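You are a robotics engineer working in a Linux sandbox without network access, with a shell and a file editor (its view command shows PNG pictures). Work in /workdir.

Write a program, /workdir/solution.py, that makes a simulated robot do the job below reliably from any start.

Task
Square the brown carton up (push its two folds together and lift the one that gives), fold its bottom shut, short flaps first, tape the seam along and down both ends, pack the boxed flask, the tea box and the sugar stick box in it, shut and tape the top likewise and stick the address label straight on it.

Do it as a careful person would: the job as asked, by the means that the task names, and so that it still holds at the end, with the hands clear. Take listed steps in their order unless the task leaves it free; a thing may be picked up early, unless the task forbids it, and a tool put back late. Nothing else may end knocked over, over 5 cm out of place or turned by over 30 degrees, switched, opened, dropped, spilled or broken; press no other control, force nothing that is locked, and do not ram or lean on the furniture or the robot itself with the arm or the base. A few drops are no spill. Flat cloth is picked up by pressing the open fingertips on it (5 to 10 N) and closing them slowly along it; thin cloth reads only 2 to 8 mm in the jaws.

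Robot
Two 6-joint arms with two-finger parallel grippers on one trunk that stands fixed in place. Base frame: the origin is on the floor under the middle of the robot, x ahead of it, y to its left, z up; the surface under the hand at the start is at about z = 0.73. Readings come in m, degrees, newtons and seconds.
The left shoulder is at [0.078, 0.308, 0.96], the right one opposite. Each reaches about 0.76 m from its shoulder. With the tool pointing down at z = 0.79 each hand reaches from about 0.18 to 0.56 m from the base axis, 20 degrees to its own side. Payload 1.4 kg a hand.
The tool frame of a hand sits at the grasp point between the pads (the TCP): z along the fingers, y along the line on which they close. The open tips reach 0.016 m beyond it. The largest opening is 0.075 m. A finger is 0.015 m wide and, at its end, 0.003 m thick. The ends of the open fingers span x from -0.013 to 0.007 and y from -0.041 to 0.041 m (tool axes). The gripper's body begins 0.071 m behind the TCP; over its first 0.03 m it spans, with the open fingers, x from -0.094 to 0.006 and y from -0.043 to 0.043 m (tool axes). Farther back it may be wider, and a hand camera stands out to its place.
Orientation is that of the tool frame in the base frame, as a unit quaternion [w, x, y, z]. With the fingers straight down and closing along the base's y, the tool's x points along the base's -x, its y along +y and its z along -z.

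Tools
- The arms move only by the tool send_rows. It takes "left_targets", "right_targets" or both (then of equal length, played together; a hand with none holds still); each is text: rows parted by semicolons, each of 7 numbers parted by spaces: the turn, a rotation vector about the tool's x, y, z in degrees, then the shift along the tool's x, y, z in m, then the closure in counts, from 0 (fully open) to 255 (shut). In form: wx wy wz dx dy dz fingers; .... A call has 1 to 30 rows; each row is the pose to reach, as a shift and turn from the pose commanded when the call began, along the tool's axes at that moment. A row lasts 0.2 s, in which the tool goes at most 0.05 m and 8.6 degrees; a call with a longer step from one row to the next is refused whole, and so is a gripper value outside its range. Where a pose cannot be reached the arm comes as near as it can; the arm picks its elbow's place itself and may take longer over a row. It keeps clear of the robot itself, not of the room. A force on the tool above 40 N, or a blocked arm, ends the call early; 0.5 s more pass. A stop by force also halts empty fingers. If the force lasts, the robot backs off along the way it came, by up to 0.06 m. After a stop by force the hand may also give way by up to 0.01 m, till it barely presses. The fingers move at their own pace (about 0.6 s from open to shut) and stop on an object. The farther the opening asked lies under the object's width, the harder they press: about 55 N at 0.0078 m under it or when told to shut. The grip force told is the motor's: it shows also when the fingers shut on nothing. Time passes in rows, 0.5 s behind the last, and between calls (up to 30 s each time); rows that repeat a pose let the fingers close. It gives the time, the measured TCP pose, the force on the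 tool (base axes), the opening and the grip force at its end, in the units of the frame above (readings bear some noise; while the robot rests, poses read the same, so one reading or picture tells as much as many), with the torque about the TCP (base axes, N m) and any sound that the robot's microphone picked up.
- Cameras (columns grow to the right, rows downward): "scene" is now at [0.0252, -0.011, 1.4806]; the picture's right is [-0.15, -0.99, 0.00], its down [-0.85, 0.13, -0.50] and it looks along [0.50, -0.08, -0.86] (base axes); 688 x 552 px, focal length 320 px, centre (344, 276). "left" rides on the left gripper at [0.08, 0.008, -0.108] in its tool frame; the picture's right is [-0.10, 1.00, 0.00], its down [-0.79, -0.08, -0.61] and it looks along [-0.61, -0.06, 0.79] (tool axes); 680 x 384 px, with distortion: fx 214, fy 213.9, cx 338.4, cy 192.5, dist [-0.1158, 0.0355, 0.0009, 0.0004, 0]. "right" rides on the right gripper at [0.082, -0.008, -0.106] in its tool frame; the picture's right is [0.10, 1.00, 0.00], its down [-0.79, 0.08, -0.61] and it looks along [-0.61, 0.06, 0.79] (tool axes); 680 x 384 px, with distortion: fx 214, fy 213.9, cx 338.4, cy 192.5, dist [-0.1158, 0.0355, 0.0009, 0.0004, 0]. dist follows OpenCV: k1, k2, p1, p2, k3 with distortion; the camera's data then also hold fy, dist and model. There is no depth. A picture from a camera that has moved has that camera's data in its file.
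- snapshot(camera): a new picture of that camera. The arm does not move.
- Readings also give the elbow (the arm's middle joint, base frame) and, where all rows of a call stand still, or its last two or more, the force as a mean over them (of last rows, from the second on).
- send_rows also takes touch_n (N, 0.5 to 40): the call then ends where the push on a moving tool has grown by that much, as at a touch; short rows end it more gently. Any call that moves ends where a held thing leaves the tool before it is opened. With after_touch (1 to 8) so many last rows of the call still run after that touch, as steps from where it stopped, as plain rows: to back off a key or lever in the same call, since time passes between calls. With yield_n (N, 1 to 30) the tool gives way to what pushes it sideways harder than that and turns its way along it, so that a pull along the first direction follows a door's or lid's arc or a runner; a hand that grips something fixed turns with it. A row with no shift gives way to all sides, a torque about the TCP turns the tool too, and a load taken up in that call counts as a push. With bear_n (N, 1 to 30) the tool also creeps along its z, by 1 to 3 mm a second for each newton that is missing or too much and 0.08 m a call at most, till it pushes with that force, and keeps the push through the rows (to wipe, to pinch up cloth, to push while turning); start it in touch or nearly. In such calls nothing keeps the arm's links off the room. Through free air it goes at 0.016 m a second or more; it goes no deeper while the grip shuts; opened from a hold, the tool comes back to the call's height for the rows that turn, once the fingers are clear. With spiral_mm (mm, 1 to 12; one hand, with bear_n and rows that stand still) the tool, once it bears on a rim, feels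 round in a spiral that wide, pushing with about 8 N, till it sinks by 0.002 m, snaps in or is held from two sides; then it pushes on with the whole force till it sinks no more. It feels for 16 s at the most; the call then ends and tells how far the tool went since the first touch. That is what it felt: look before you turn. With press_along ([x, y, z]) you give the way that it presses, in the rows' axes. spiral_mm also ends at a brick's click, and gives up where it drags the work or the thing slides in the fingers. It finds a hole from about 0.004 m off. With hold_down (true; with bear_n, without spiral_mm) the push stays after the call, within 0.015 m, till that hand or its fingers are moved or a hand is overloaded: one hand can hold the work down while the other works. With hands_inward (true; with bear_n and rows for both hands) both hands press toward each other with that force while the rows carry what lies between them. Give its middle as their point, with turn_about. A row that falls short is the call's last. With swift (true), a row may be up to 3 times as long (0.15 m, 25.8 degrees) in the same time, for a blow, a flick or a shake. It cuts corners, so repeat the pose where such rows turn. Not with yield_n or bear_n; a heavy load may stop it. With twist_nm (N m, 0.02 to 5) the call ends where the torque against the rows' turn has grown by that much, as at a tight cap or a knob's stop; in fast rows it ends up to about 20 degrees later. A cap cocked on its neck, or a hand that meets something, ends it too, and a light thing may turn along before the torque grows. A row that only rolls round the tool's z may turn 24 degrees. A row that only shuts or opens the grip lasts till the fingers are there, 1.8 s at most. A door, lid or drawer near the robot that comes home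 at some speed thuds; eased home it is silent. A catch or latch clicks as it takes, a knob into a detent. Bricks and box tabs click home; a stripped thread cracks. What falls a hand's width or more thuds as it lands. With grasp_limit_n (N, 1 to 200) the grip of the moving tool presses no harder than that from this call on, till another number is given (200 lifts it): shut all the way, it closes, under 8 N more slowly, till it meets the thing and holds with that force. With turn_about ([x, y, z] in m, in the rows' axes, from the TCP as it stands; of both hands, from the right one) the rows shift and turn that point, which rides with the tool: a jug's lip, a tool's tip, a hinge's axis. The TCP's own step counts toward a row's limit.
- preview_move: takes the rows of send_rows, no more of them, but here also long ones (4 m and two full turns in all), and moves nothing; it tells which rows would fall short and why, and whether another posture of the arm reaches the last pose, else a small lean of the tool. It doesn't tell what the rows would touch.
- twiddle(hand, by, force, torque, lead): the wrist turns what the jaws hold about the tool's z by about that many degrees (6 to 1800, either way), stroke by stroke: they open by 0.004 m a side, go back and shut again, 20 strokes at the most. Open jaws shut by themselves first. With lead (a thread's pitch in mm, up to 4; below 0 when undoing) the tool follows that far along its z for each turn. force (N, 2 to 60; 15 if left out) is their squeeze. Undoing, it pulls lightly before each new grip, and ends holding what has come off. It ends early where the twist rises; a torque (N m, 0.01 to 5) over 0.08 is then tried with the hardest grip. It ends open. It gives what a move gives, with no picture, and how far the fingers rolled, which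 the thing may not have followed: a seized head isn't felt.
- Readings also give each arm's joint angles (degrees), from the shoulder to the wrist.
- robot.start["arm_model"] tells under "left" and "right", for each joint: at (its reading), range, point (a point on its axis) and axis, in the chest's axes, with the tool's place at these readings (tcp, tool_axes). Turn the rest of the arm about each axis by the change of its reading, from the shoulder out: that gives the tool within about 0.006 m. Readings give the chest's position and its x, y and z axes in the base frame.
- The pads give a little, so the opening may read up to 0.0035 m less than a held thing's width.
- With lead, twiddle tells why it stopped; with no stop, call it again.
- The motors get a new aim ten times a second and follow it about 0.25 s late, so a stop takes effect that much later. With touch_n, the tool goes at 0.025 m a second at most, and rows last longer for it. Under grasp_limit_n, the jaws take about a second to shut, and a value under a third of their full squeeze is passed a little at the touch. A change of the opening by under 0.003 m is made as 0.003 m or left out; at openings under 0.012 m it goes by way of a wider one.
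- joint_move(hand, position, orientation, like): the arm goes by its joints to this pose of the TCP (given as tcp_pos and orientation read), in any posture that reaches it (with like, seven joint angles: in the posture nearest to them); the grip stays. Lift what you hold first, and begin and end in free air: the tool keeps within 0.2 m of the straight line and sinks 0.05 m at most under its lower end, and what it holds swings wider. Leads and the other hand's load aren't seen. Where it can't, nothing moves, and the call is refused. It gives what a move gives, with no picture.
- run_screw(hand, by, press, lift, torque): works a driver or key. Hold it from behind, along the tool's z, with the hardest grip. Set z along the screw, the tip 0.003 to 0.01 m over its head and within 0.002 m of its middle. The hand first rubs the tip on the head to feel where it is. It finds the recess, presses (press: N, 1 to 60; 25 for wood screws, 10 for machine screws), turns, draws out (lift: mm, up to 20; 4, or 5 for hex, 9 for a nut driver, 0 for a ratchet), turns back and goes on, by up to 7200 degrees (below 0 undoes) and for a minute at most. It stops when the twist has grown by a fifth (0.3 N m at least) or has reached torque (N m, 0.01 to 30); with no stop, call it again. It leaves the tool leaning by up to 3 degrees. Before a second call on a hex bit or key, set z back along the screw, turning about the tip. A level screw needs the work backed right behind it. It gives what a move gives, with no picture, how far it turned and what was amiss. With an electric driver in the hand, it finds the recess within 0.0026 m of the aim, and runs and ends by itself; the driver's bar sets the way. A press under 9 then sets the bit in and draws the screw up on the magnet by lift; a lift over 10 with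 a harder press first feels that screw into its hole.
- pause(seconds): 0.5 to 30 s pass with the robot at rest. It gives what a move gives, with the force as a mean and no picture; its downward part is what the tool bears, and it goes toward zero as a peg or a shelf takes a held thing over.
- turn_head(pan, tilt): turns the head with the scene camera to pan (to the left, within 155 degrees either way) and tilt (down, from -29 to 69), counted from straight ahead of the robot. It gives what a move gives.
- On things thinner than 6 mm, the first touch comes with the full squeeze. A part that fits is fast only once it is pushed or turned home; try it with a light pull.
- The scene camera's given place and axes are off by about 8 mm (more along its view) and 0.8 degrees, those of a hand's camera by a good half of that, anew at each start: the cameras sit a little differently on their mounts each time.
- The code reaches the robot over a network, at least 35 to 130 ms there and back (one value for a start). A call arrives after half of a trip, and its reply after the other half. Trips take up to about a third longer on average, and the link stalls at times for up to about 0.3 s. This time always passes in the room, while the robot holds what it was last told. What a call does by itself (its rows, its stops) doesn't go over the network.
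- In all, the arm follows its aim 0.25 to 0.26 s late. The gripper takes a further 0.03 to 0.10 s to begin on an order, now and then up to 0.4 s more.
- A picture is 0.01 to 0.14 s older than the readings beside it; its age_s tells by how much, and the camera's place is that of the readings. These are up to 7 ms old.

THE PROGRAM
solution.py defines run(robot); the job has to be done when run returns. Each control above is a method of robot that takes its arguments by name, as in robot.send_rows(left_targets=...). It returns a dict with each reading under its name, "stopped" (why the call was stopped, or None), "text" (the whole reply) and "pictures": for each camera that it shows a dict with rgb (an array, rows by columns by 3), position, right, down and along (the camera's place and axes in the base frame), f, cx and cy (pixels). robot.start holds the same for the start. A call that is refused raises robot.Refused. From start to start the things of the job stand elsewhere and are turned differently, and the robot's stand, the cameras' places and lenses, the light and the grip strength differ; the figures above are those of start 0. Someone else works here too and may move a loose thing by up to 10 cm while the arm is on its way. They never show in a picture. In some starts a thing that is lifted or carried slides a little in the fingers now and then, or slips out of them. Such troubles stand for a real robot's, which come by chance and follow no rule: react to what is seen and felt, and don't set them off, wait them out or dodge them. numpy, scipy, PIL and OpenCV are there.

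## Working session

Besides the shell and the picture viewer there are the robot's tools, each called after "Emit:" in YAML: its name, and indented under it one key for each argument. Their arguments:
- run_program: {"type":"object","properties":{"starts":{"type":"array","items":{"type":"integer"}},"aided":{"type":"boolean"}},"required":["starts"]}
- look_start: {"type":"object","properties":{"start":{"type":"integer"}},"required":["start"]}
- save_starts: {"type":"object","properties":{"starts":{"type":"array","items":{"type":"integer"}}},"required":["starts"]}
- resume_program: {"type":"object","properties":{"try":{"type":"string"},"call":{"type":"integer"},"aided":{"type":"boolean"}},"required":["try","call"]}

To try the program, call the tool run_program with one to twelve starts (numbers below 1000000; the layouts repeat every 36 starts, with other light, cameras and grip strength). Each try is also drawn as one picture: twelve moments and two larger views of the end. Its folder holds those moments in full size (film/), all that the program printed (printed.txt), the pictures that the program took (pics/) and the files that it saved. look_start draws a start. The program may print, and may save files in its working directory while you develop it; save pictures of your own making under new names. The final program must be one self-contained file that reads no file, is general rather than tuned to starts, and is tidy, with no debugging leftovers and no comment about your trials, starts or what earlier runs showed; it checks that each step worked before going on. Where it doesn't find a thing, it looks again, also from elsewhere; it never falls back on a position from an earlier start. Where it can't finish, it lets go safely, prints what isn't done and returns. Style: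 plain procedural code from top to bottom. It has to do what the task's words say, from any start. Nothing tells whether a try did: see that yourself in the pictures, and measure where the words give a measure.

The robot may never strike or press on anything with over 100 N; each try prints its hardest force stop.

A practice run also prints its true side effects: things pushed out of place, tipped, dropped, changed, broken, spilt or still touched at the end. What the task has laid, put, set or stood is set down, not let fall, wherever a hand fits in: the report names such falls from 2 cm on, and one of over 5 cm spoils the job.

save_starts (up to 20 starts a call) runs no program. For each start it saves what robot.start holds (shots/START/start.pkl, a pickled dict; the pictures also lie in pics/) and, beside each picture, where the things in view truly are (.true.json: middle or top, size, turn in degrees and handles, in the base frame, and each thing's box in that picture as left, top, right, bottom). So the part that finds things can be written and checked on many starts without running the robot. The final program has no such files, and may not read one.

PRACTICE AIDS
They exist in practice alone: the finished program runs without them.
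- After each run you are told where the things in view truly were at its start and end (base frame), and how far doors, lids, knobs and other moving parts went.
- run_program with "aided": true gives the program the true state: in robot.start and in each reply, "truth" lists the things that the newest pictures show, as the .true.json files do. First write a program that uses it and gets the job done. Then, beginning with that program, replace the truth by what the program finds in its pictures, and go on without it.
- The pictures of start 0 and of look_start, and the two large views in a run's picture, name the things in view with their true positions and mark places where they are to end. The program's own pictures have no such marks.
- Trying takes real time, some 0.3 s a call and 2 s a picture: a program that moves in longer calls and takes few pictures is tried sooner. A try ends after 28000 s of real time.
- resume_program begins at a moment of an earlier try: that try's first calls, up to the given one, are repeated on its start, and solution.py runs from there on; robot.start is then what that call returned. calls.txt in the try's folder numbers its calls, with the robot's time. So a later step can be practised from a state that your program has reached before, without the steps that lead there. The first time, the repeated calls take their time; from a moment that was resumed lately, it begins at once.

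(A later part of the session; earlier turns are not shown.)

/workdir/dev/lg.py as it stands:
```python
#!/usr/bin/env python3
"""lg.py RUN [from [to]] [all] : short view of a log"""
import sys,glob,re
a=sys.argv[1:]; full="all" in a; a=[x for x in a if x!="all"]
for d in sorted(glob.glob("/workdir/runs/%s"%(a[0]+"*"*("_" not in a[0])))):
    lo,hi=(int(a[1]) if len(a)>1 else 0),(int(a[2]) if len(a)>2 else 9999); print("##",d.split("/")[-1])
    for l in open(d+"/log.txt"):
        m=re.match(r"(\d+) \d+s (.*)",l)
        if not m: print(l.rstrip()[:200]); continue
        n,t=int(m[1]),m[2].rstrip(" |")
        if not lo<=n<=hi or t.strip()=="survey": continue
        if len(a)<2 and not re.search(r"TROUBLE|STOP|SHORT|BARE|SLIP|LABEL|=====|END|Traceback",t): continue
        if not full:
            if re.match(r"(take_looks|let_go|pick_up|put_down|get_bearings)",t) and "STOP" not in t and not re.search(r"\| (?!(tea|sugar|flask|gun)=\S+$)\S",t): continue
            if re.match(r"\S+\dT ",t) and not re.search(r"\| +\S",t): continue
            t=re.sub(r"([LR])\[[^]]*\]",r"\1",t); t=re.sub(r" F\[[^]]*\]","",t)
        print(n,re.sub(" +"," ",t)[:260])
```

Emit:
run_program:
  starts: [199,200,201,202,203,204,205,206,207,208,209,210]
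  aided: true

```text
start 199: the program ran to its end; ended at 938 s after 498 calls; force stops 0; side effects: none; picture: runs/145_start199/film.png
truly, at the start (base frame, m): brown carton middle [0.433, -0.255, 0.732], turned -88.0 degrees; boxed flask middle [0.329, 0.039, 0.757], turned -86.0 degrees; brown carton inside top [0.389, -0.257, 0.818], turned -88.0 degrees; tea box middle [0.446, 0.152, 0.751], turned 112.0 degrees; sugar stick box middle [0.445, -0.056, 0.747], turned 18.0 degrees; address label middle [0.581, -0.009, 0.805], turned -71.0 degrees; brown carton front bottom flap middle [0.34, -0.259, 0.732], turned to 0.0 degrees (shut 90.0, open 0.0); brown carton left bottom flap middle [0.342, -0.224, 0.739], turned to 0.0 degrees (shut 90.0, open 0.0); brown carton back bottom flap middle [0.346, -0.429, 0.742], turned to 0.0 degrees (shut 90.0, open 0.0); brown carton left wall middle [0.432, -0.22, 0.739], turned to 2.0 degrees (shut 90.0, open 0.0); brown carton back wall middle [0.44, -0.425, 0.742], turned to 178.0 degrees (shut 90.0, open 0.0); brown carton left top flap middle [0.522, -0.217, 0.739], turned to 0.0 degrees (shut 90.0, open 0.0); brown carton front top flap middle [0.527, -0.252, 0.732], turned to 0.0 degrees (shut 90.0, open 0.0); brown carton back top flap middle [0.534, -0.422, 0.742], turned to 0.0 degrees (shut 90.0, open 0.0)
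truly, at the end (base frame, m): brown carton middle [0.398, -0.399, 0.782], turned 150.0 degrees; sugar stick box middle [0.464, -0.398, 0.755], turned -29.0 degrees; address label middle [0.46, -0.285, 0.836], turned -120.0 degrees; brown carton front top flap middle [0.419, -0.361, 0.833], turned to 90.2 degrees (shut 90.0, open 0.0); brown carton right top flap middle [0.371, -0.282, 0.829], turned to 89.9 degrees (shut 90.0, open 0.0); brown carton right wall middle [0.334, -0.262, 0.782], turned to 88.6 degrees (shut 90.0, open 0.0); brown carton back top flap middle [0.459, -0.284, 0.833], turned to 90.2 degrees (shut 90.0, open 0.0); brown carton right bottom flap middle [0.371, -0.282, 0.735], turned to 89.7 degrees (shut 90.0, open 0.0); red tape gun middle [0.526, -0.671, 0.759], turned 1.0 degrees
truly, parts that move: brown carton front bottom flap turns from 90 (shut) to 0 (open) degrees: 0 at the start, -1 to 90.3 on the way, 90 at the end; brown carton left bottom flap turns from 90 (shut) to 0 (open) degrees: 0 at the start, 0 to 125.9 on the way, 89.7 at the end; brown carton back bottom flap turns from 90 (shut) to 0 (open) degrees: 0 at the start, -8.6 to 90.3 on the way, 90 at the end; brown carton left wall turns from 90 (shut) to 0 (open) degrees: 2 at the start, 2 to 135 on the way, 88.6 at the end; brown carton back wall turns from 90 (shut) to 0 (open) degrees: 178 at the start, 45 to 178 on the way, 91.4 at the end; brown carton left top flap turns from 90 (shut) to 0 (open) degrees: 0 at the start, -4 to 113.5 on the way, 90 at the end; brown carton front top flap turns from 90 (shut) to 0 (open) degrees: 0 at the start, -2.5 to 90.3 on the way, 90.2 at the end; brown carton back top flap turns from 90 (shut) to 0 (open) degrees: 0 at the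 start, -1.4 to 90.3 on the way, 90.2 at the end
The carton is packed, taped and labelled.

start 200: the program ran to its end; ended at 853 s after 465 calls; force stops 0; side effects: none; picture: runs/145_start200/film.png
truly, at the start (base frame, m): boxed flask middle [0.428, 0.095, 0.757], turned -90.0 degrees; brown carton inside top [0.493, -0.165, 0.818], turned -90.0 degrees; tea box middle [0.511, 0.235, 0.751], turned 14.0 degrees; sugar stick box middle [0.541, 0.037, 0.747], turned 115.0 degrees; address label middle [0.663, 0.11, 0.805], turned -90.0 degrees; brown carton left bottom flap middle [0.448, -0.13, 0.739], turned to 0.0 degrees (shut 90.0, open 0.0); brown carton front bottom flap middle [0.444, -0.165, 0.732], turned to 0.0 degrees (shut 90.0, open 0.0); brown carton back bottom flap middle [0.444, -0.335, 0.742], turned to 0.0 degrees (shut 90.0, open 0.0); brown carton left wall middle [0.538, -0.13, 0.739], turned to 2.0 degrees (shut 90.0, open 0.0); brown carton back wall middle [0.538, -0.335, 0.742], turned to 178.0 degrees (shut 90.0, open 0.0); brown carton left top flap middle [0.628, -0.13, 0.739], turned to 0.0 degrees (shut 90.0, open 0.0); brown carton front top flap middle [0.632, -0.165, 0.732], turned to 0.0 degrees (shut 90.0, open 0.0); brown carton back top flap middle [0.632, -0.335, 0.742], turned to 0.0 degrees (shut 90.0, open 0.0); label feeder middle [0.689, 0.11, 0.767], turned -90.0 degrees
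truly, at the end (base frame, m): brown carton middle [0.46, -0.217, 0.782], turned 147.0 degrees; brown carton inside top [0.508, -0.144, 0.738], turned 147.0 degrees; sugar stick box middle [0.52, -0.217, 0.755], turned 146.0 degrees; address label middle [0.526, -0.108, 0.835], turned -125.0 degrees
truly, parts that move: brown carton left bottom flap turns from 90 (shut) to 0 (open) degrees: 0 at the start, -0.3 to 114.6 on the way, 89.8 at the end; brown carton front bottom flap turns from 90 (shut) to 0 (open) degrees: 0 at the start, 0 to 90.3 on the way, 90 at the end; brown carton back bottom flap turns from 90 (shut) to 0 (open) degrees: 0 at the start, -8.3 to 90.3 on the way, 90 at the end; brown carton left wall turns from 90 (shut) to 0 (open) degrees: 2 at the start, 2 to 135 on the way, 87.7 at the end; brown carton back wall turns from 90 (shut) to 0 (open) degrees: 178 at the start, 45 to 178 on the way, 92.3 at the end; brown carton left top flap turns from 90 (shut) to 0 (open) degrees: 0 at the start, -3.6 to 114.1 on the way, 90 at the end; brown carton front top flap turns from 90 (shut) to 0 (open) degrees: 0 at the start, -2.2 to 90.3 on the way, 90.2 at the end; brown carton back top flap turns from 90 (shut) to 0 (open) degrees: 0 at the start, -0.9 to 90.3 on the way, 90.2 at the end
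The carton is packed, taped and labelled.

start 201: the program ran to its end; ended at 1147 s after 617 calls; force stops 0; side effects: none; picture: runs/145_start201/film.png
truly, at the start (base frame, m): boxed flask middle [0.416, 0.023, 0.757], turned -88.0 degrees; brown carton inside top [0.478, -0.242, 0.818], turned -84.0 degrees; tea box middle [0.55, 0.036, 0.751], turned -177.0 degrees; sugar stick box middle [0.706, -0.039, 0.747], turned 0.0 degrees; address label middle [0.68, 0.081, 0.805], turned -68.0 degrees; brown carton left bottom flap middle [0.429, -0.212, 0.739], turned to 0.0 degrees (shut 90.0, open 0.0); brown carton front bottom flap middle [0.429, -0.247, 0.732], turned to 0.0 degrees (shut 90.0, open 0.0); brown carton left wall middle [0.518, -0.203, 0.739], turned to 2.0 degrees (shut 90.0, open 0.0); brown carton back bottom flap middle [0.447, -0.416, 0.742], turned to 0.0 degrees (shut 90.0, open 0.0); brown carton back wall middle [0.54, -0.406, 0.742], turned to 178.0 degrees (shut 90.0, open 0.0); brown carton left top flap middle [0.608, -0.193, 0.739], turned to 0.0 degrees (shut 90.0, open 0.0); brown carton back top flap middle [0.634, -0.397, 0.742], turned to 0.0 degrees (shut 90.0, open 0.0)
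truly, at the end (base frame, m): brown carton middle [0.41, -0.3, 0.782], turned 154.0 degrees; sugar stick box middle [0.474, -0.293, 0.755], turned 154.0 degrees; address label middle [0.465, -0.179, 0.835], turned -116.0 degrees; brown carton front top flap middle [0.429, -0.261, 0.833], turned to 90.2 degrees (shut 90.0, open 0.0)
truly, parts that move: brown carton left bottom flap turns from 90 (shut) to 0 (open) degrees: 0 at the start, 0 to 115 on the way, 89.8 at the end; brown carton front bottom flap turns from 90 (shut) to 0 (open) degrees: 0 at the start, -2.4 to 90.3 on the way, 90 at the end; brown carton left wall turns from 90 (shut) to 0 (open) degrees: 2 at the start, 2 to 101.5 on the way, 87.7 at the end; brown carton back bottom flap turns from 90 (shut) to 0 (open) degrees: 0 at the start, -6.3 to 90.3 on the way, 90 at the end; brown carton back wall turns from 90 (shut) to 0 (open) degrees: 178 at the start, 78.5 to 178 on the way, 92.3 at the end; brown carton left top flap turns from 90 (shut) to 0 (open) degrees: 0 at the start, -3.3 to 114.4 on the way, 90 at the end; brown carton back top flap turns from 90 (shut) to 0 (open) degrees: 0 at the start, -1.7 to 90.3 on the way, 90.2 at the end; brown carton front top flap turns from 90 (shut) to 0 (open) degrees: 0 at the start, -2.4 to 90.3 on the way, 90.2 at the end
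Trying to shut and tape the top: the tape has a gap.
The carton is packed, taped and labelled.

start 202: the program ran to its end; ended at 909 s after 494 calls; force stops 0; side effects: none; picture: runs/145_start202/film.png
truly, at the start (base frame, m): brown carton middle [0.445, -0.163, 0.732], turned -85.0 degrees; boxed flask middle [0.38, 0.192, 0.757], turned -95.0 degrees; brown carton inside top [0.401, -0.167, 0.818], turned -85.0 degrees; tea box middle [0.498, 0.166, 0.751], turned -114.0 degrees; sugar stick box middle [0.627, 0.003, 0.747], turned 144.0 degrees; address label middle [0.614, 0.207, 0.805], turned -104.0 degrees; brown carton left bottom flap middle [0.353, -0.136, 0.739], turned to 0.0 degrees (shut 90.0, open 0.0); brown carton front bottom flap middle [0.352, -0.171, 0.732], turned to 0.0 degrees (shut 90.0, open 0.0); brown carton left wall middle [0.442, -0.128, 0.739], turned to 2.0 degrees (shut 90.0, open 0.0); brown carton back bottom flap middle [0.366, -0.34, 0.742], turned to 0.0 degrees (shut 90.0, open 0.0); brown carton back wall middle [0.459, -0.332, 0.742], turned to 178.0 degrees (shut 90.0, open 0.0); brown carton left top flap middle [0.532, -0.12, 0.739], turned to 0.0 degrees (shut 90.0, open 0.0); brown carton front top flap middle [0.539, -0.155, 0.732], turned to 0.0 degrees (shut 90.0, open 0.0); brown carton back top flap middle [0.553, -0.324, 0.742], turned to 0.0 degrees (shut 90.0, open 0.0)
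truly, at the end (base frame, m): brown carton middle [0.442, -0.225, 0.782], turned 153.0 degrees; brown carton inside top [0.482, -0.147, 0.738], turned 153.0 degrees; sugar stick box middle [0.503, -0.221, 0.755], turned 155.0 degrees; address label middle [0.495, -0.107, 0.835], turned -117.0 degrees; red tape gun middle [0.533, -0.547, 0.759], turned 14.0 degrees
truly, parts that move: brown carton left bottom flap turns from 90 (shut) to 0 (open) degrees: 0 at the start, -0.4 to 116.8 on the way, 89.7 at the end; brown carton front bottom flap turns from 90 (shut) to 0 (open) degrees: 0 at the start, -1.3 to 90.3 on the way, 90 at the end; brown carton left wall turns from 90 (shut) to 0 (open) degrees: 2 at the start, 2 to 106.2 on the way, 87.7 at the end; brown carton back bottom flap turns from 90 (shut) to 0 (open) degrees: 0 at the start, -7.2 to 90.3 on the way, 90 at the end; brown carton back wall turns from 90 (shut) to 0 (open) degrees: 178 at the start, 73.8 to 178 on the way, 92.3 at the end; brown carton left top flap turns from 90 (shut) to 0 (open) degrees: 0 at the start, -2.7 to 115.2 on the way, 90 at the end; brown carton front top flap turns from 90 (shut) to 0 (open) degrees: 0 at the start, -2.3 to 90.3 on the way, 90.2 at the end; brown carton back top flap turns from 90 (shut) to 0 (open) degrees: 0 at the start, -1.7 to 90.3 on the way, 90.2 at the end
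The carton is packed, taped and labelled.

start 203: the program ran to its end; ended at 905 s after 476 calls; force stops 0; side effects: none; picture: runs/145_start203/film.png
truly, at the start (base frame, m): brown carton middle [0.409, -0.079, 0.732], turned -86.0 degrees; boxed flask middle [0.372, 0.211, 0.757], turned -90.0 degrees; brown carton inside top [0.364, -0.082, 0.818], turned -86.0 degrees; tea box middle [0.526, 0.362, 0.751], turned 42.0 degrees; sugar stick box middle [0.48, 0.13, 0.747], turned 7.0 degrees; address label middle [0.64, 0.196, 0.805], turned -116.0 degrees; brown carton left bottom flap middle [0.317, -0.05, 0.739], turned to 0.0 degrees (shut 90.0, open 0.0); brown carton front bottom flap middle [0.315, -0.086, 0.732], turned to 0.0 degrees (shut 90.0, open 0.0); brown carton left wall middle [0.406, -0.044, 0.739], turned to 2.0 degrees (shut 90.0, open 0.0); brown carton back bottom flap middle [0.328, -0.255, 0.742], turned to 0.0 degrees (shut 90.0, open 0.0); brown carton left top flap middle [0.496, -0.037, 0.739], turned to 0.0 degrees (shut 90.0, open 0.0); brown carton front top flap middle [0.502, -0.072, 0.732], turned to 0.0 degrees (shut 90.0, open 0.0); brown carton back wall middle [0.421, -0.248, 0.742], turned to 178.0 degrees (shut 90.0, open 0.0); label feeder middle [0.663, 0.184, 0.767], turned -116.0 degrees; brown carton back top flap middle [0.515, -0.241, 0.742], turned to 0.0 degrees (shut 90.0, open 0.0)
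truly, at the end (base frame, m): brown carton middle [0.424, -0.226, 0.782], turned 150.0 degrees; brown carton inside top [0.467, -0.151, 0.738], turned 150.0 degrees; sugar stick box middle [0.482, -0.227, 0.755], turned 152.0 degrees; address label middle [0.484, -0.116, 0.835], turned -121.0 degrees
truly, parts that move: brown carton left bottom flap turns from 90 (shut) to 0 (open) degrees: 0 at the start, -0.6 to 111.4 on the way, 89.7 at the end; brown carton front bottom flap turns from 90 (shut) to 0 (open) degrees: 0 at the start, -4.6 to 90.3 on the way, 90 at the end; brown carton left wall turns from 90 (shut) to 0 (open) degrees: 2 at the start, 2 to 103.9 on the way, 87.7 at the end; brown carton back bottom flap turns from 90 (shut) to 0 (open) degrees: 0 at the start, -7.8 to 90.3 on the way, 90 at the end; brown carton left top flap turns from 90 (shut) to 0 (open) degrees: 0 at the start, -2.5 to 115.3 on the way, 90 at the end; brown carton front top flap turns from 90 (shut) to 0 (open) degrees: 0 at the start, -2.4 to 90.3 on the way, 90.2 at the end; brown carton back wall turns from 90 (shut) to 0 (open) degrees: 178 at the start, 76.1 to 178 on the way, 92.3 at the end; brown carton back top flap turns from 90 (shut) to 0 (open) degrees: 0 at the start, -1.6 to 90.3 on the way, 90.2 at the end
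Trying to square the carton: the sugar was moved.
The carton is packed, taped and labelled.

start 204: the program ran to its end; ended at 842 s after 463 calls; force stops 0; side effects: none; picture: runs/145_start204/film.png
truly, at the start (base frame, m): brown carton middle [0.427, -0.131, 0.732], turned -80.0 degrees; boxed flask middle [0.325, 0.15, 0.757], turned -90.0 degrees; brown carton inside top [0.383, -0.139, 0.818], turned -80.0 degrees; tea box middle [0.494, 0.227, 0.751], turned -157.0 degrees; sugar stick box middle [0.431, 0.089, 0.747], turned -14.0 degrees; address label middle [0.619, 0.164, 0.805], turned -101.0 degrees; brown carton left bottom flap middle [0.333, -0.112, 0.739], turned to 0.0 degrees (shut 90.0, open 0.0); brown carton front bottom flap middle [0.335, -0.147, 0.732], turned to 0.0 degrees (shut 90.0, open 0.0); brown carton left wall middle [0.421, -0.096, 0.739], turned to 2.0 degrees (shut 90.0, open 0.0); brown carton back bottom flap middle [0.365, -0.315, 0.742], turned to 0.0 degrees (shut 90.0, open 0.0); brown carton left top flap middle [0.509, -0.08, 0.739], turned to 0.0 degrees (shut 90.0, open 0.0); brown carton back wall middle [0.458, -0.298, 0.742], turned to 178.0 degrees (shut 90.0, open 0.0); brown carton front top flap middle [0.52, -0.114, 0.732], turned to 0.0 degrees (shut 90.0, open 0.0); brown carton back top flap middle [0.55, -0.281, 0.742], turned to 0.0 degrees (shut 90.0, open 0.0)
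truly, at the end (base frame, m): brown carton middle [0.411, -0.226, 0.782], turned 154.0 degrees; brown carton inside top [0.449, -0.148, 0.738], turned 154.0 degrees; sugar stick box middle [0.474, -0.22, 0.755], turned -25.0 degrees; address label middle [0.466, -0.109, 0.835], turned -116.0 degrees; red tape gun middle [0.471, -0.603, 0.759], turned -9.0 degrees
truly, parts that move: brown carton left bottom flap turns from 90 (shut) to 0 (open) degrees: 0 at the start, 0 to 113.3 on the way, 89.7 at the end; brown carton front bottom flap turns from 90 (shut) to 0 (open) degrees: 0 at the start, -1.5 to 90.3 on the way, 90 at the end; brown carton left wall turns from 90 (shut) to 0 (open) degrees: 2 at the start, 2 to 103.7 on the way, 90.1 at the end; brown carton back bottom flap turns from 90 (shut) to 0 (open) degrees: 0 at the start, -8.2 to 90.3 on the way, 90 at the end; brown carton left top flap turns from 90 (shut) to 0 (open) degrees: 0 at the start, -4 to 115.1 on the way, 90 at the end; brown carton back wall turns from 90 (shut) to 0 (open) degrees: 178 at the start, 76.3 to 178 on the way, 89.9 at the end; brown carton front top flap turns from 90 (shut) to 0 (open) degrees: 0 at the start, -2.6 to 90.3 on the way, 90.2 at the end; brown carton back top flap turns from 90 (shut) to 0 (open) degrees: 0 at the start, -1.1 to 90.3 on the way, 90.2 at the end
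The carton is packed, taped and labelled.

start 205: the program ran to its end; ended at 792 s after 422 calls; force stops 0; side effects: none; picture: runs/145_start205/film.png
truly, at the start (base frame, m): boxed flask middle [0.288, 0.256, 0.757], turned -87.0 degrees; brown carton inside top [0.355, -0.094, 0.818], turned -87.0 degrees; tea box middle [0.446, 0.206, 0.751], turned -16.0 degrees; sugar stick box middle [0.422, 0.102, 0.747], turned -177.0 degrees; address label middle [0.574, 0.148, 0.805], turned -76.0 degrees; brown carton left bottom flap middle [0.309, -0.061, 0.739], turned to 0.0 degrees (shut 90.0, open 0.0); brown carton front bottom flap middle [0.306, -0.096, 0.732], turned to 0.0 degrees (shut 90.0, open 0.0); brown carton left wall middle [0.398, -0.057, 0.739], turned to 2.0 degrees (shut 90.0, open 0.0); brown carton back bottom flap middle [0.314, -0.266, 0.742], turned to 0.0 degrees (shut 90.0, open 0.0); brown carton back wall middle [0.408, -0.262, 0.742], turned to 178.0 degrees (shut 90.0, open 0.0); brown carton left top flap middle [0.488, -0.052, 0.739], turned to 0.0 degrees (shut 90.0, open 0.0); brown carton front top flap middle [0.494, -0.087, 0.732], turned to 0.0 degrees (shut 90.0, open 0.0); brown carton back top flap middle [0.502, -0.257, 0.742], turned to 0.0 degrees (shut 90.0, open 0.0); label feeder middle [0.599, 0.154, 0.767], turned -76.0 degrees; red tape gun middle [0.401, -0.476, 0.759], turned 7.0 degrees
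truly, at the end (base frame, m): brown carton middle [0.425, -0.223, 0.866], turned -28.0 degrees; boxed flask middle [0.258, 0.415, 0.757], turned -91.0 degrees; brown carton inside top [0.466, -0.146, 0.911], turned -28.0 degrees; tea box middle [0.375, 0.362, 0.751], turned 81.0 degrees; sugar stick box middle [0.498, 0.311, 0.747], turned 162.0 degrees; address label middle [0.574, 0.148, 0.805], turned -76.0 degrees
truly, parts that move: brown carton left bottom flap turns from 90 (shut) to 0 (open) degrees: 0 at the start, -0.8 to 151.6 on the way, 90 at the end; brown carton front bottom flap turns from 90 (shut) to 0 (open) degrees: 0 at the start, -2.8 to 90.3 on the way, 90.2 at the end; brown carton left wall turns from 90 (shut) to 0 (open) degrees: 2 at the start, 2 to 108 on the way, 87.7 at the end; brown carton back bottom flap turns from 90 (shut) to 0 (open) degrees: 0 at the start, -8.4 to 90.3 on the way, 90.3 at the end; brown carton back wall turns from 90 (shut) to 0 (open) degrees: 178 at the start, 72 to 178 on the way, 92.3 at the end; brown carton left top flap turns from 90 (shut) to 0 (open) degrees: 0 at the start, 0 to 0.1 on the way, 0.1 at the end; brown carton front top flap turns from 90 (shut) to 0 (open) degrees: 0 at the start, 0 to 5.2 on the way, 1.1 at the end; brown carton back top flap turns from 90 (shut) to 0 (open) degrees: 0 at the start, -1.2 to 0.8 on the way, -1.2 at the end
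Trying to shut and tape the bottom: stopped in row 23 (right hand): the held thing left the tool; the commanded pose is now the measured one.
Trying to shut and tape the bottom: stopped in row 5 (right hand): the held thing left the tool; the commanded pose is now the measured one.
Trying to shut and tape the bottom: stopped in row 6 (right hand): the held thing left the tool; the commanded pose is now the measured one.
Trying to shut and tape the bottom: stopped in row 8 (right hand): the held thing left the tool; the commanded pose is now the measured one.
Trying to shut and tape the bottom: stopped in row 5 (right hand): the held thing left the tool; the commanded pose is now the measured one.
Trying to shut and tape the bottom: stopped in row 8 (right hand): the held thing left the tool; the commanded pose is now the measured one.
Trying to shut and tape the bottom: stopped in row 6 (right hand): the held thing left the tool; the commanded pose is now the measured one.
Trying to shut and tape the bottom: stopped in row 5 (right hand): the held thing left the tool; the commanded pose is now the measured one.
Trying to shut and tape the bottom: stopped in row 4 (right hand): the held thing left the tool; the commanded pose is now the measured one.
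Not done: shut and tape the bottom, lay it on its end, stand it upright, pack the flask, pack the tea, pack the sugar, shut and tape the top, put the gun back, stick the label on.

start 206: the program ran to its end; ended at 938 s after 497 calls; force stops 0; side effects: none; picture: runs/145_start206/film.png
truly, at the start (base frame, m): boxed flask middle [0.335, 0.138, 0.757], turned -91.0 degrees; brown carton inside top [0.404, -0.106, 0.818], turned -80.0 degrees; tea box middle [0.432, 0.239, 0.751], turned -60.0 degrees; sugar stick box middle [0.448, 0.072, 0.747], turned 0.0 degrees; address label middle [0.569, 0.217, 0.805], turned -83.0 degrees; brown carton left bottom flap middle [0.354, -0.079, 0.739], turned to 0.0 degrees (shut 90.0, open 0.0); brown carton front bottom flap middle [0.356, -0.114, 0.732], turned to 0.0 degrees (shut 90.0, open 0.0); brown carton left wall middle [0.442, -0.063, 0.739], turned to 2.0 degrees (shut 90.0, open 0.0); brown carton back bottom flap middle [0.385, -0.282, 0.742], turned to 0.0 degrees (shut 90.0, open 0.0); brown carton left top flap middle [0.531, -0.048, 0.739], turned to 0.0 degrees (shut 90.0, open 0.0); brown carton back wall middle [0.478, -0.265, 0.742], turned to 178.0 degrees (shut 90.0, open 0.0); brown carton front top flap middle [0.541, -0.082, 0.732], turned to 0.0 degrees (shut 90.0, open 0.0); brown carton back top flap middle [0.57, -0.249, 0.742], turned to 0.0 degrees (shut 90.0, open 0.0)
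truly, at the end (base frame, m): brown carton middle [0.444, -0.253, 0.782], turned 148.0 degrees; brown carton inside top [0.489, -0.18, 0.738], turned 148.0 degrees; sugar stick box middle [0.505, -0.253, 0.755], turned -31.0 degrees; address label middle [0.513, -0.145, 0.835], turned -123.0 degrees; red tape gun middle [0.493, -0.55, 0.759], turned 13.0 degrees
truly, parts that move: brown carton left bottom flap turns from 90 (shut) to 0 (open) degrees: 0 at the start, -0.4 to 157.6 on the way, 89.8 at the end; brown carton front bottom flap turns from 90 (shut) to 0 (open) degrees: 0 at the start, -1.5 to 90.3 on the way, 90 at the end; brown carton left wall turns from 90 (shut) to 0 (open) degrees: 2 at the start, 2 to 107.3 on the way, 87.7 at the end; brown carton back bottom flap turns from 90 (shut) to 0 (open) degrees: 0 at the start, -8.2 to 90.3 on the way, 90 at the end; brown carton left top flap turns from 90 (shut) to 0 (open) degrees: 0 at the start, -3.7 to 112.4 on the way, 89.9 at the end; brown carton back wall turns from 90 (shut) to 0 (open) degrees: 178 at the start, 72.7 to 178 on the way, 92.3 at the end; brown carton front top flap turns from 90 (shut) to 0 (open) degrees: 0 at the start, -3 to 90.3 on the way, 90.2 at the end; brown carton back top flap turns from 90 (shut) to 0 (open) degrees: 0 at the start, -1.1 to 90.3 on the way, 90.2 at the end
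The carton is packed, taped and labelled.

start 207: the program ran to its end; ended at 896 s after 490 calls; force stops 0; side effects: none; picture: runs/145_start207/film.png
truly, at the start (base frame, m): brown carton middle [0.466, -0.216, 0.732], turned -69.0 degrees; boxed flask middle [0.383, 0.253, 0.757], turned -95.0 degrees; brown carton inside top [0.424, -0.232, 0.818], turned -69.0 degrees; tea box middle [0.497, 0.181, 0.751], turned 115.0 degrees; sugar stick box middle [0.418, 0.049, 0.747], turned 36.0 degrees; address label middle [0.627, 0.138, 0.805], turned -111.0 degrees; brown carton left bottom flap middle [0.37, -0.215, 0.739], turned to 0.0 degrees (shut 90.0, open 0.0); brown carton front bottom flap middle [0.378, -0.249, 0.732], turned to 0.0 degrees (shut 90.0, open 0.0); brown carton left wall middle [0.454, -0.183, 0.739], turned to 2.0 degrees (shut 90.0, open 0.0); brown carton back bottom flap middle [0.438, -0.408, 0.742], turned to 0.0 degrees (shut 90.0, open 0.0); brown carton left top flap middle [0.538, -0.152, 0.739], turned to 0.0 degrees (shut 90.0, open 0.0); brown carton front top flap middle [0.554, -0.183, 0.732], turned to 0.0 degrees (shut 90.0, open 0.0); brown carton back wall middle [0.526, -0.375, 0.742], turned to 178.0 degrees (shut 90.0, open 0.0); brown carton back top flap middle [0.614, -0.342, 0.742], turned to 0.0 degrees (shut 90.0, open 0.0)
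truly, at the end (base frame, m): brown carton middle [0.439, -0.251, 0.782], turned 148.0 degrees; sugar stick box middle [0.504, -0.252, 0.755], turned -33.0 degrees; address label middle [0.508, -0.143, 0.835], turned -122.0 degrees
truly, parts that move: brown carton left bottom flap turns from 90 (shut) to 0 (open) degrees: 0 at the start, 0 to 118.1 on the way, 89.8 at the end; brown carton front bottom flap turns from 90 (shut) to 0 (open) degrees: 0 at the start, -0.8 to 90.3 on the way, 90 at the end; brown carton left wall turns from 90 (shut) to 0 (open) degrees: 2 at the start, 2 to 104 on the way, 90.4 at the end; brown carton back bottom flap turns from 90 (shut) to 0 (open) degrees: 0 at the start, -7.6 to 90.3 on the way, 90 at the end; brown carton left top flap turns from 90 (shut) to 0 (open) degrees: 0 at the start, -4 to 114.1 on the way, 90 at the end; brown carton front top flap turns from 90 (shut) to 0 (open) degrees: 0 at the start, -2.2 to 90.3 on the way, 90.2 at the end; brown carton back wall turns from 90 (shut) to 0 (open) degrees: 178 at the start, 76 to 178 on the way, 89.6 at the end; brown carton back top flap turns from 90 (shut) to 0 (open) degrees: 0 at the start, -2.8 to 90.3 on the way, 90.2 at the end
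The carton is packed, taped and labelled.

start 208: the program ran to its end; ended at 914 s after 494 calls; force stops 0; side effects: none; picture: runs/145_start208/film.png
truly, at the start (base frame, m): boxed flask middle [0.421, -0.002, 0.757], turned 82.0 degrees; brown carton inside top [0.493, -0.215, 0.818], turned -90.0 degrees; tea box middle [0.558, 0.163, 0.751], turned 69.0 degrees; sugar stick box middle [0.534, -0.058, 0.747], turned -178.0 degrees; address label middle [0.663, 0.06, 0.805], turned -90.0 degrees; brown carton front bottom flap middle [0.444, -0.215, 0.732], turned to 0.0 degrees (shut 90.0, open 0.0); brown carton left bottom flap middle [0.448, -0.18, 0.739], turned to 0.0 degrees (shut 90.0, open 0.0); brown carton back bottom flap middle [0.444, -0.385, 0.742], turned to 0.0 degrees (shut 90.0, open 0.0); brown carton left wall middle [0.538, -0.18, 0.739], turned to 2.0 degrees (shut 90.0, open 0.0); brown carton back wall middle [0.538, -0.385, 0.742], turned to 178.0 degrees (shut 90.0, open 0.0); brown carton left top flap middle [0.628, -0.18, 0.739], turned to 0.0 degrees (shut 90.0, open 0.0); brown carton back top flap middle [0.632, -0.385, 0.742], turned to 0.0 degrees (shut 90.0, open 0.0)
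truly, at the end (base frame, m): brown carton middle [0.415, -0.257, 0.782], turned 155.0 degrees; sugar stick box middle [0.477, -0.248, 0.755], turned 154.0 degrees; address label middle [0.47, -0.135, 0.835], turned -116.0 degrees; brown carton front top flap middle [0.434, -0.218, 0.833], turned to 90.2 degrees (shut 90.0, open 0.0)
truly, parts that move: brown carton front bottom flap turns from 90 (shut) to 0 (open) degrees: 0 at the start, -0.4 to 90.3 on the way, 90 at the end; brown carton left bottom flap turns from 90 (shut) to 0 (open) degrees: 0 at the start, 0 to 116.2 on the way, 89.8 at the end; brown carton back bottom flap turns from 90 (shut) to 0 (open) degrees: 0 at the start, -8.6 to 90.3 on the way, 90 at the end; brown carton left wall turns from 90 (shut) to 0 (open) degrees: 2 at the start, 2 to 107.4 on the way, 87.8 at the end; brown carton back wall turns from 90 (shut) to 0 (open) degrees: 178 at the start, 72.6 to 178 on the way, 92.2 at the end; brown carton left top flap turns from 90 (shut) to 0 (open) degrees: 0 at the start, -4.2 to 111.7 on the way, 90 at the end; brown carton back top flap turns from 90 (shut) to 0 (open) degrees: 0 at the start, -2.8 to 90.3 on the way, 90.2 at the end; brown carton front top flap turns from 90 (shut) to 0 (open) degrees: 0 at the start, -4.6 to 90.3 on the way, 90.2 at the end
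The carton is packed, taped and labelled.

start 209: the program ran to its end; ended at 866 s after 479 calls; force stops 0; side effects: none; picture: runs/145_start209/film.png
truly, at the start (base frame, m): brown carton middle [0.438, -0.165, 0.732], turned -90.0 degrees; boxed flask middle [0.328, 0.122, 0.757], turned -75.0 degrees; brown carton inside top [0.393, -0.165, 0.818], turned -90.0 degrees; tea box middle [0.445, 0.217, 0.751], turned 129.0 degrees; sugar stick box middle [0.455, 0.063, 0.747], turned 171.0 degrees; address label middle [0.563, 0.11, 0.805], turned -90.0 degrees; brown carton left bottom flap middle [0.348, -0.13, 0.739], turned to 0.0 degrees (shut 90.0, open 0.0); brown carton front bottom flap middle [0.344, -0.165, 0.732], turned to 0.0 degrees (shut 90.0, open 0.0); brown carton back bottom flap middle [0.344, -0.335, 0.742], turned to 0.0 degrees (shut 90.0, open 0.0); brown carton left wall middle [0.438, -0.13, 0.739], turned to 2.0 degrees (shut 90.0, open 0.0); brown carton back wall middle [0.438, -0.335, 0.742], turned to 178.0 degrees (shut 90.0, open 0.0); brown carton left top flap middle [0.528, -0.13, 0.739], turned to 0.0 degrees (shut 90.0, open 0.0); brown carton front top flap middle [0.532, -0.165, 0.732], turned to 0.0 degrees (shut 90.0, open 0.0); brown carton back top flap middle [0.532, -0.335, 0.742], turned to 0.0 degrees (shut 90.0, open 0.0)
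truly, at the end (base frame, m): brown carton middle [0.405, -0.24, 0.782], turned 155.0 degrees; brown carton inside top [0.442, -0.162, 0.738], turned 155.0 degrees; sugar stick box middle [0.472, -0.235, 0.755], turned 154.0 degrees; address label middle [0.457, -0.124, 0.835], turned -115.0 degrees; red tape gun middle [0.498, -0.602, 0.759], turned 11.0 degrees
truly, parts that move: brown carton left bottom flap turns from 90 (shut) to 0 (open) degrees: 0 at the start, 0 to 124.7 on the way, 89.8 at the end; brown carton front bottom flap turns from 90 (shut) to 0 (open) degrees: 0 at the start, -1.3 to 90.3 on the way, 90 at the end; brown carton back bottom flap turns from 90 (shut) to 0 (open) degrees: 0 at the start, -8.3 to 90.3 on the way, 90 at the end; brown carton left wall turns from 90 (shut) to 0 (open) degrees: 2 at the start, 2 to 108.3 on the way, 89.7 at the end; brown carton back wall turns from 90 (shut) to 0 (open) degrees: 178 at the start, 71.7 to 178 on the way, 90.3 at the end; brown carton left top flap turns from 90 (shut) to 0 (open) degrees: 0 at the start, -2.7 to 111.9 on the way, 90 at the end; brown carton front top flap turns from 90 (shut) to 0 (open) degrees: 0 at the start, -3.2 to 90.3 on the way, 90.2 at the end; brown carton back top flap turns from 90 (shut) to 0 (open) degrees: 0 at the start, -2.2 to 90.3 on the way, 90.2 at the end
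The carton is packed, taped and labelled.

start 210: the program ran to its end; ended at 1071 s after 601 calls; force stops 0; side effects: none; picture: runs/145_start210/film.png
truly, at the start (base frame, m): brown carton middle [0.488, -0.265, 0.732], turned -90.0 degrees; boxed flask middle [0.384, 0.037, 0.757], turned 102.0 degrees; brown carton inside top [0.443, -0.265, 0.818], turned -90.0 degrees; tea box middle [0.496, -0.017, 0.751], turned 81.0 degrees; sugar stick box middle [0.386, -0.103, 0.747], turned 178.0 degrees; address label middle [0.613, 0.01, 0.805], turned -90.0 degrees; brown carton left bottom flap middle [0.398, -0.23, 0.739], turned to 0.0 degrees (shut 90.0, open 0.0); brown carton front bottom flap middle [0.394, -0.265, 0.732], turned to 0.0 degrees (shut 90.0, open 0.0); brown carton left wall middle [0.488, -0.23, 0.739], turned to 2.0 degrees (shut 90.0, open 0.0); brown carton back bottom flap middle [0.394, -0.435, 0.742], turned to 0.0 degrees (shut 90.0, open 0.0); brown carton back wall middle [0.488, -0.435, 0.742], turned to 178.0 degrees (shut 90.0, open 0.0); brown carton left top flap middle [0.578, -0.23, 0.739], turned to 0.0 degrees (shut 90.0, open 0.0); brown carton front top flap middle [0.582, -0.265, 0.732], turned to 0.0 degrees (shut 90.0, open 0.0); brown carton back top flap middle [0.582, -0.435, 0.742], turned to 0.0 degrees (shut 90.0, open 0.0)
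truly, at the end (base frame, m): brown carton middle [0.412, -0.311, 0.782], turned 162.0 degrees; sugar stick box middle [0.471, -0.295, 0.755], turned 162.0 degrees; address label middle [0.453, -0.183, 0.836], turned -109.0 degrees; brown carton front top flap middle [0.425, -0.27, 0.833], turned to 90.2 degrees (shut 90.0, open 0.0); brown carton right top flap middle [0.361, -0.202, 0.829], turned to 89.9 degrees (shut 90.0, open 0.0); brown carton right wall middle [0.319, -0.19, 0.782], turned to 87.7 degrees (shut 90.0, open 0.0)
truly, parts that move: brown carton left bottom flap turns from 90 (shut) to 0 (open) degrees: 0 at the start, 0 to 126.3 on the way, 89.7 at the end; brown carton front bottom flap turns from 90 (shut) to 0 (open) degrees: 0 at the start, 0 to 90.3 on the way, 90 at the end; brown carton left wall turns from 90 (shut) to 0 (open) degrees: 2 at the start, 2 to 104.1 on the way, 87.7 at the end; brown carton back bottom flap turns from 90 (shut) to 0 (open) degrees: 0 at the start, -8.2 to 90.3 on the way, 90 at the end; brown carton back wall turns from 90 (shut) to 0 (open) degrees: 178 at the start, 75.9 to 178 on the way, 92.3 at the end; brown carton left top flap turns from 90 (shut) to 0 (open) degrees: 0 at the start, -3.3 to 111.9 on the way, 90 at the end; brown carton front top flap turns from 90 (shut) to 0 (open) degrees: 0 at the start, -3.2 to 90.3 on the way, 90.2 at the end; brown carton back top flap turns from 90 (shut) to 0 (open) degrees: 0 at the start, -1.1 to 90.3 on the way, 90.2 at the end
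Trying to square the carton: stopped in row 6 (right hand): the held thing left the tool; the commanded pose is now the measured one.
Trying to square the carton: stopped in row 7 (left hand): the held thing left the tool; the commanded pose is now the measured one.
Trying to square the carton: the sugar isn't in the jaws.
Trying to square the carton: the sugar doesn't get down to the table.
Trying to pack the sugar: stopped in row 7 (left hand): the held thing left the tool; the commanded pose is now the measured one.
The carton is packed, taped and labelled.
```

```bash
cd /workdir && python3 dev/lg.py 145_start205 | tail -80
```

```text
## 145_start205
0 ===== 0 find the things real 0s
30 ===== 1 square the carton real 50s
148 ===== 2 stand it bottom up real 290s
160 ===== 3 shut and tape the bottom real 320s
233  SLIP [-4,0,-10] -1.4 err[-1,7,5] tilt 89.7 err[-5,0,1] tilt 91.1 true 91
271 put_down:1144T |R e[0,0,0] r0 o0.0 | gun=[683,-566,759,133,0] snap,thud STOP stopped in row 23 (right hand): the held thing left the tool; the commanded pose is now the measured one
279 ===== 3 shut and tape the bottom real 633s
283  BARE 10
285  BARE 2
292 lead_gun:1260 |R e[0,0,0] r0 o6.9 | gun=[686,-553,759,154,0] STOP stopped in row 5 (right hand): the held thing left the tool; the commanded pose is now the measured one
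297 ===== 3 shut and tape the bottom real 666s
301  BARE 10
303  BARE 2
310 lead_gun:1260 |R e[0,0,0] r0 o4.6 | gun=[680,-543,759,159,0] STOP stopped in row 6 (right hand): the held thing left the tool; the commanded pose is now the measured one
315 ===== 3 shut and tape the bottom real 698s
319  BARE 10
321  BARE 2
328 lead_gun:1260 |R e[0,0,0] r0 o22.3 | gun=[665,-519,759,168,0] STOP stopped in row 8 (right hand): the held thing left the tool; the commanded pose is now the measured one
333 ===== 3 shut and tape the bottom real 733s
337  BARE 10
339  BARE 2
346 lead_gun:1260 |R e[0,0,0] r0 o11.7 | gun=[667,-488,759,178,0] STOP stopped in row 5 (right hand): the held thing left the tool; the commanded pose is now the measured one
351 ===== 3 shut and tape the bottom real 764s
355  BARE 12
357  BARE 2
364 lead_gun:1260 |R e[0,0,0] r0 o0.0 | gun=[660,-482,759,173,0] STOP stopped in row 8 (right hand): the held thing left the tool; the commanded pose is now the measured one
369 ===== 3 shut and tape the bottom real 799s
373  BARE 12
375  BARE 0
382 lead_gun:1260 |R e[0,0,0] r0 o19.1 | gun=[653,-476,759,169,0] leaflet=[757,-233,863,-77,0] STOP stopped in row 6 (right hand): the held thing left the tool; the commanded pose is now the measured one
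387 ===== 3 shut and tape the bottom real 831s
391  BARE 12
393  BARE 2
400 lead_gun:1260 |R e[0,0,0] r0 o16.8 | gun=[647,-473,759,168,0] STOP stopped in row 5 (right hand): the held thing left the tool; the commanded pose is now the measured one
405 ===== 3 shut and tape the bottom real 863s
409  BARE 10
411  BARE 0
418 lead_gun:1260 |R e[0,0,0] r0 o24.2 | STOP stopped in row 4 (right hand): the held thing left the tool; the commanded pose is now the measured one
422 END real 893s
```

```bash
cd /workdir && ls runs/145_start205 runs/145_start205/dbg | head -100; cat dev/lg.py; wc -l src/*.py
```

```text
runs/145_start205:
calls.txt
dbg
film
film.png
log.txt
pics
printed.txt
solution.py

runs/145_start205/dbg:
004_scene_calibrate_scene.jpg
005_scene_get_bearings.jpg
006_scene_get_bearings.jpg
008_left_take_looks.jpg
010_left_take_looks.jpg
012_left_take_looks.jpg
014_left_take_looks.jpg
016_left_take_looks.jpg
018_scene_get_bearings.jpg
020_right_take_looks.jpg
022_right_take_looks.jpg
024_right_take_looks.jpg
026_right_take_looks.jpg
028_right_take_looks.jpg
030_scene_get_bearings.jpg
031_scene_prepare.jpg
033_left_pick_up.jpg
038_scene_pick_up.jpg
040_scene_put_down.jpg
046_left_pick_up.jpg
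051_scene_pick_up.jpg
053_scene_put_down.jpg
059_left_pick_up.jpg
064_scene_pick_up.jpg
066_scene_put_down.jpg
072_scene_prepare.jpg
075_scene_confirm_carton.jpg
082_scene_slide_flat.jpg
084_scene_confirm_carton.jpg
090_scene_slide_flat.jpg
093_scene_confirm_carton.jpg
100_scene_slide_flat.jpg
102_scene_confirm_carton.jpg
108_scene_slide_flat.jpg
110_scene_confirm_carton.jpg
116_scene_slide_flat.jpg
118_scene_confirm_carton.jpg
124_scene_slide_flat.jpg
126_scene_confirm_carton.jpg
132_scene_slide_flat.jpg
135_scene_confirm_carton.jpg
148_scene_recognise_carton.jpg
149_scene_prepare.jpg
150_scene_prepare.jpg
151_scene_stand_up.jpg
153_scene_confirm_carton.jpg
160_scene_recognise_carton.jpg
161_scene_prepare.jpg
162_scene_prepare.jpg
163_scene_ready_gun.jpg
165_right_pick_up.jpg
170_scene_pick_up.jpg
172_scene_put_down.jpg
178_scene_shift_gun.jpg
179_scene_fold_short_flaps.jpg
182_scene_confirm_carton.jpg
191_scene_fold_long_flaps.jpg
194_scene_confirm_carton.jpg
206_scene_fold_long_flaps.jpg
213_scene_hold_shut.jpg
219_scene_hold_shut.jpg
224_scene_hold_shut.jpg
226_right_pick_up.jpg
231_scene_pick_up.jpg
233_scene_note_slip.jpg
272_scene_put_down_1144T.jpg
279_scene_recognise_carton.jpg
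280_scene_prepare.jpg
281_scene_prepare.jpg
282_scene_missing_tape.jpg
283_scene_missing_tape.jpg
285_right_missing_tape.jpg
287_scene_ready_gun.jpg
293_scene_lead_gun_1260.jpg
297_scene_recognise_carton.jpg
298_scene_prepare.jpg
299_scene_prepare.jpg
300_scene_missing_tape.jpg
301_scene_missing_tape.jpg
303_right_missing_tape.jpg
305_scene_ready_gun.jpg
311_scene_lead_gun_1260.jpg
315_scene_recognise_carton.jpg
316_scene_prepare.jpg
317_scene_prepare.jpg
318_scene_missing_tape.jpg
319_scene_missing_tape.jpg
321_right_missing_tape.jpg
323_scene_ready_gun.jpg
#!/usr/bin/env python3
"""lg.py RUN [from [to]] [all] : short view of a log"""
import sys,glob,re
a=sys.argv[1:]; full="all" in a; a=[x for x in a if x!="all"]
for d in sorted(glob.glob("/workdir/runs/%s"%(a[0]+"*"*("_" not in a[0])))):
    lo,hi=(int(a[1]) if len(a)>1 else 0),(int(a[2]) if len(a)>2 else 9999); print("##",d.split("/")[-1])
    for l in open(d+"/log.txt"):
        m=re.match(r"(\d+) \d+s (.*)",l)
        if not m: print(l.rstrip()[:200]); continue
        n,t=int(m[1]),m[2].rstrip(" |")
        if not lo<=n<=hi or t.strip()=="survey": continue
        if len(a)<2 and not re.search(r"TROUBLE|STOP|SHORT|BARE|SLIP|LABEL|=====|END|Traceback",t): continue
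        if not full:
            if re.match(r"(take_looks|let_go|pick_up|put_down|get_bearings)",t) and "STOP" not in t and not re.search(r"\| (?!(tea|sugar|flask|gun)=\S+$)\S",t): continue
            if re.match(r"\S+\dT ",t) and not re.search(r"\| +\S",t): continue
            t=re.sub(r"([LR])\[[^]]*\]",r"\1",t); t=re.sub(r" F\[[^]]*\]","",t)
        print(n,re.sub(" +"," ",t)[:260])
   456 src/1_arm.py
   602 src/2_vision.py
   295 src/3_things.py
   303 src/4_erect.py
   453 src/5_close.py
    76 src/6_pack.py
    91 src/7_label.py
   184 src/8_plan.py
    65 src/9_run.py
  2525 total
```

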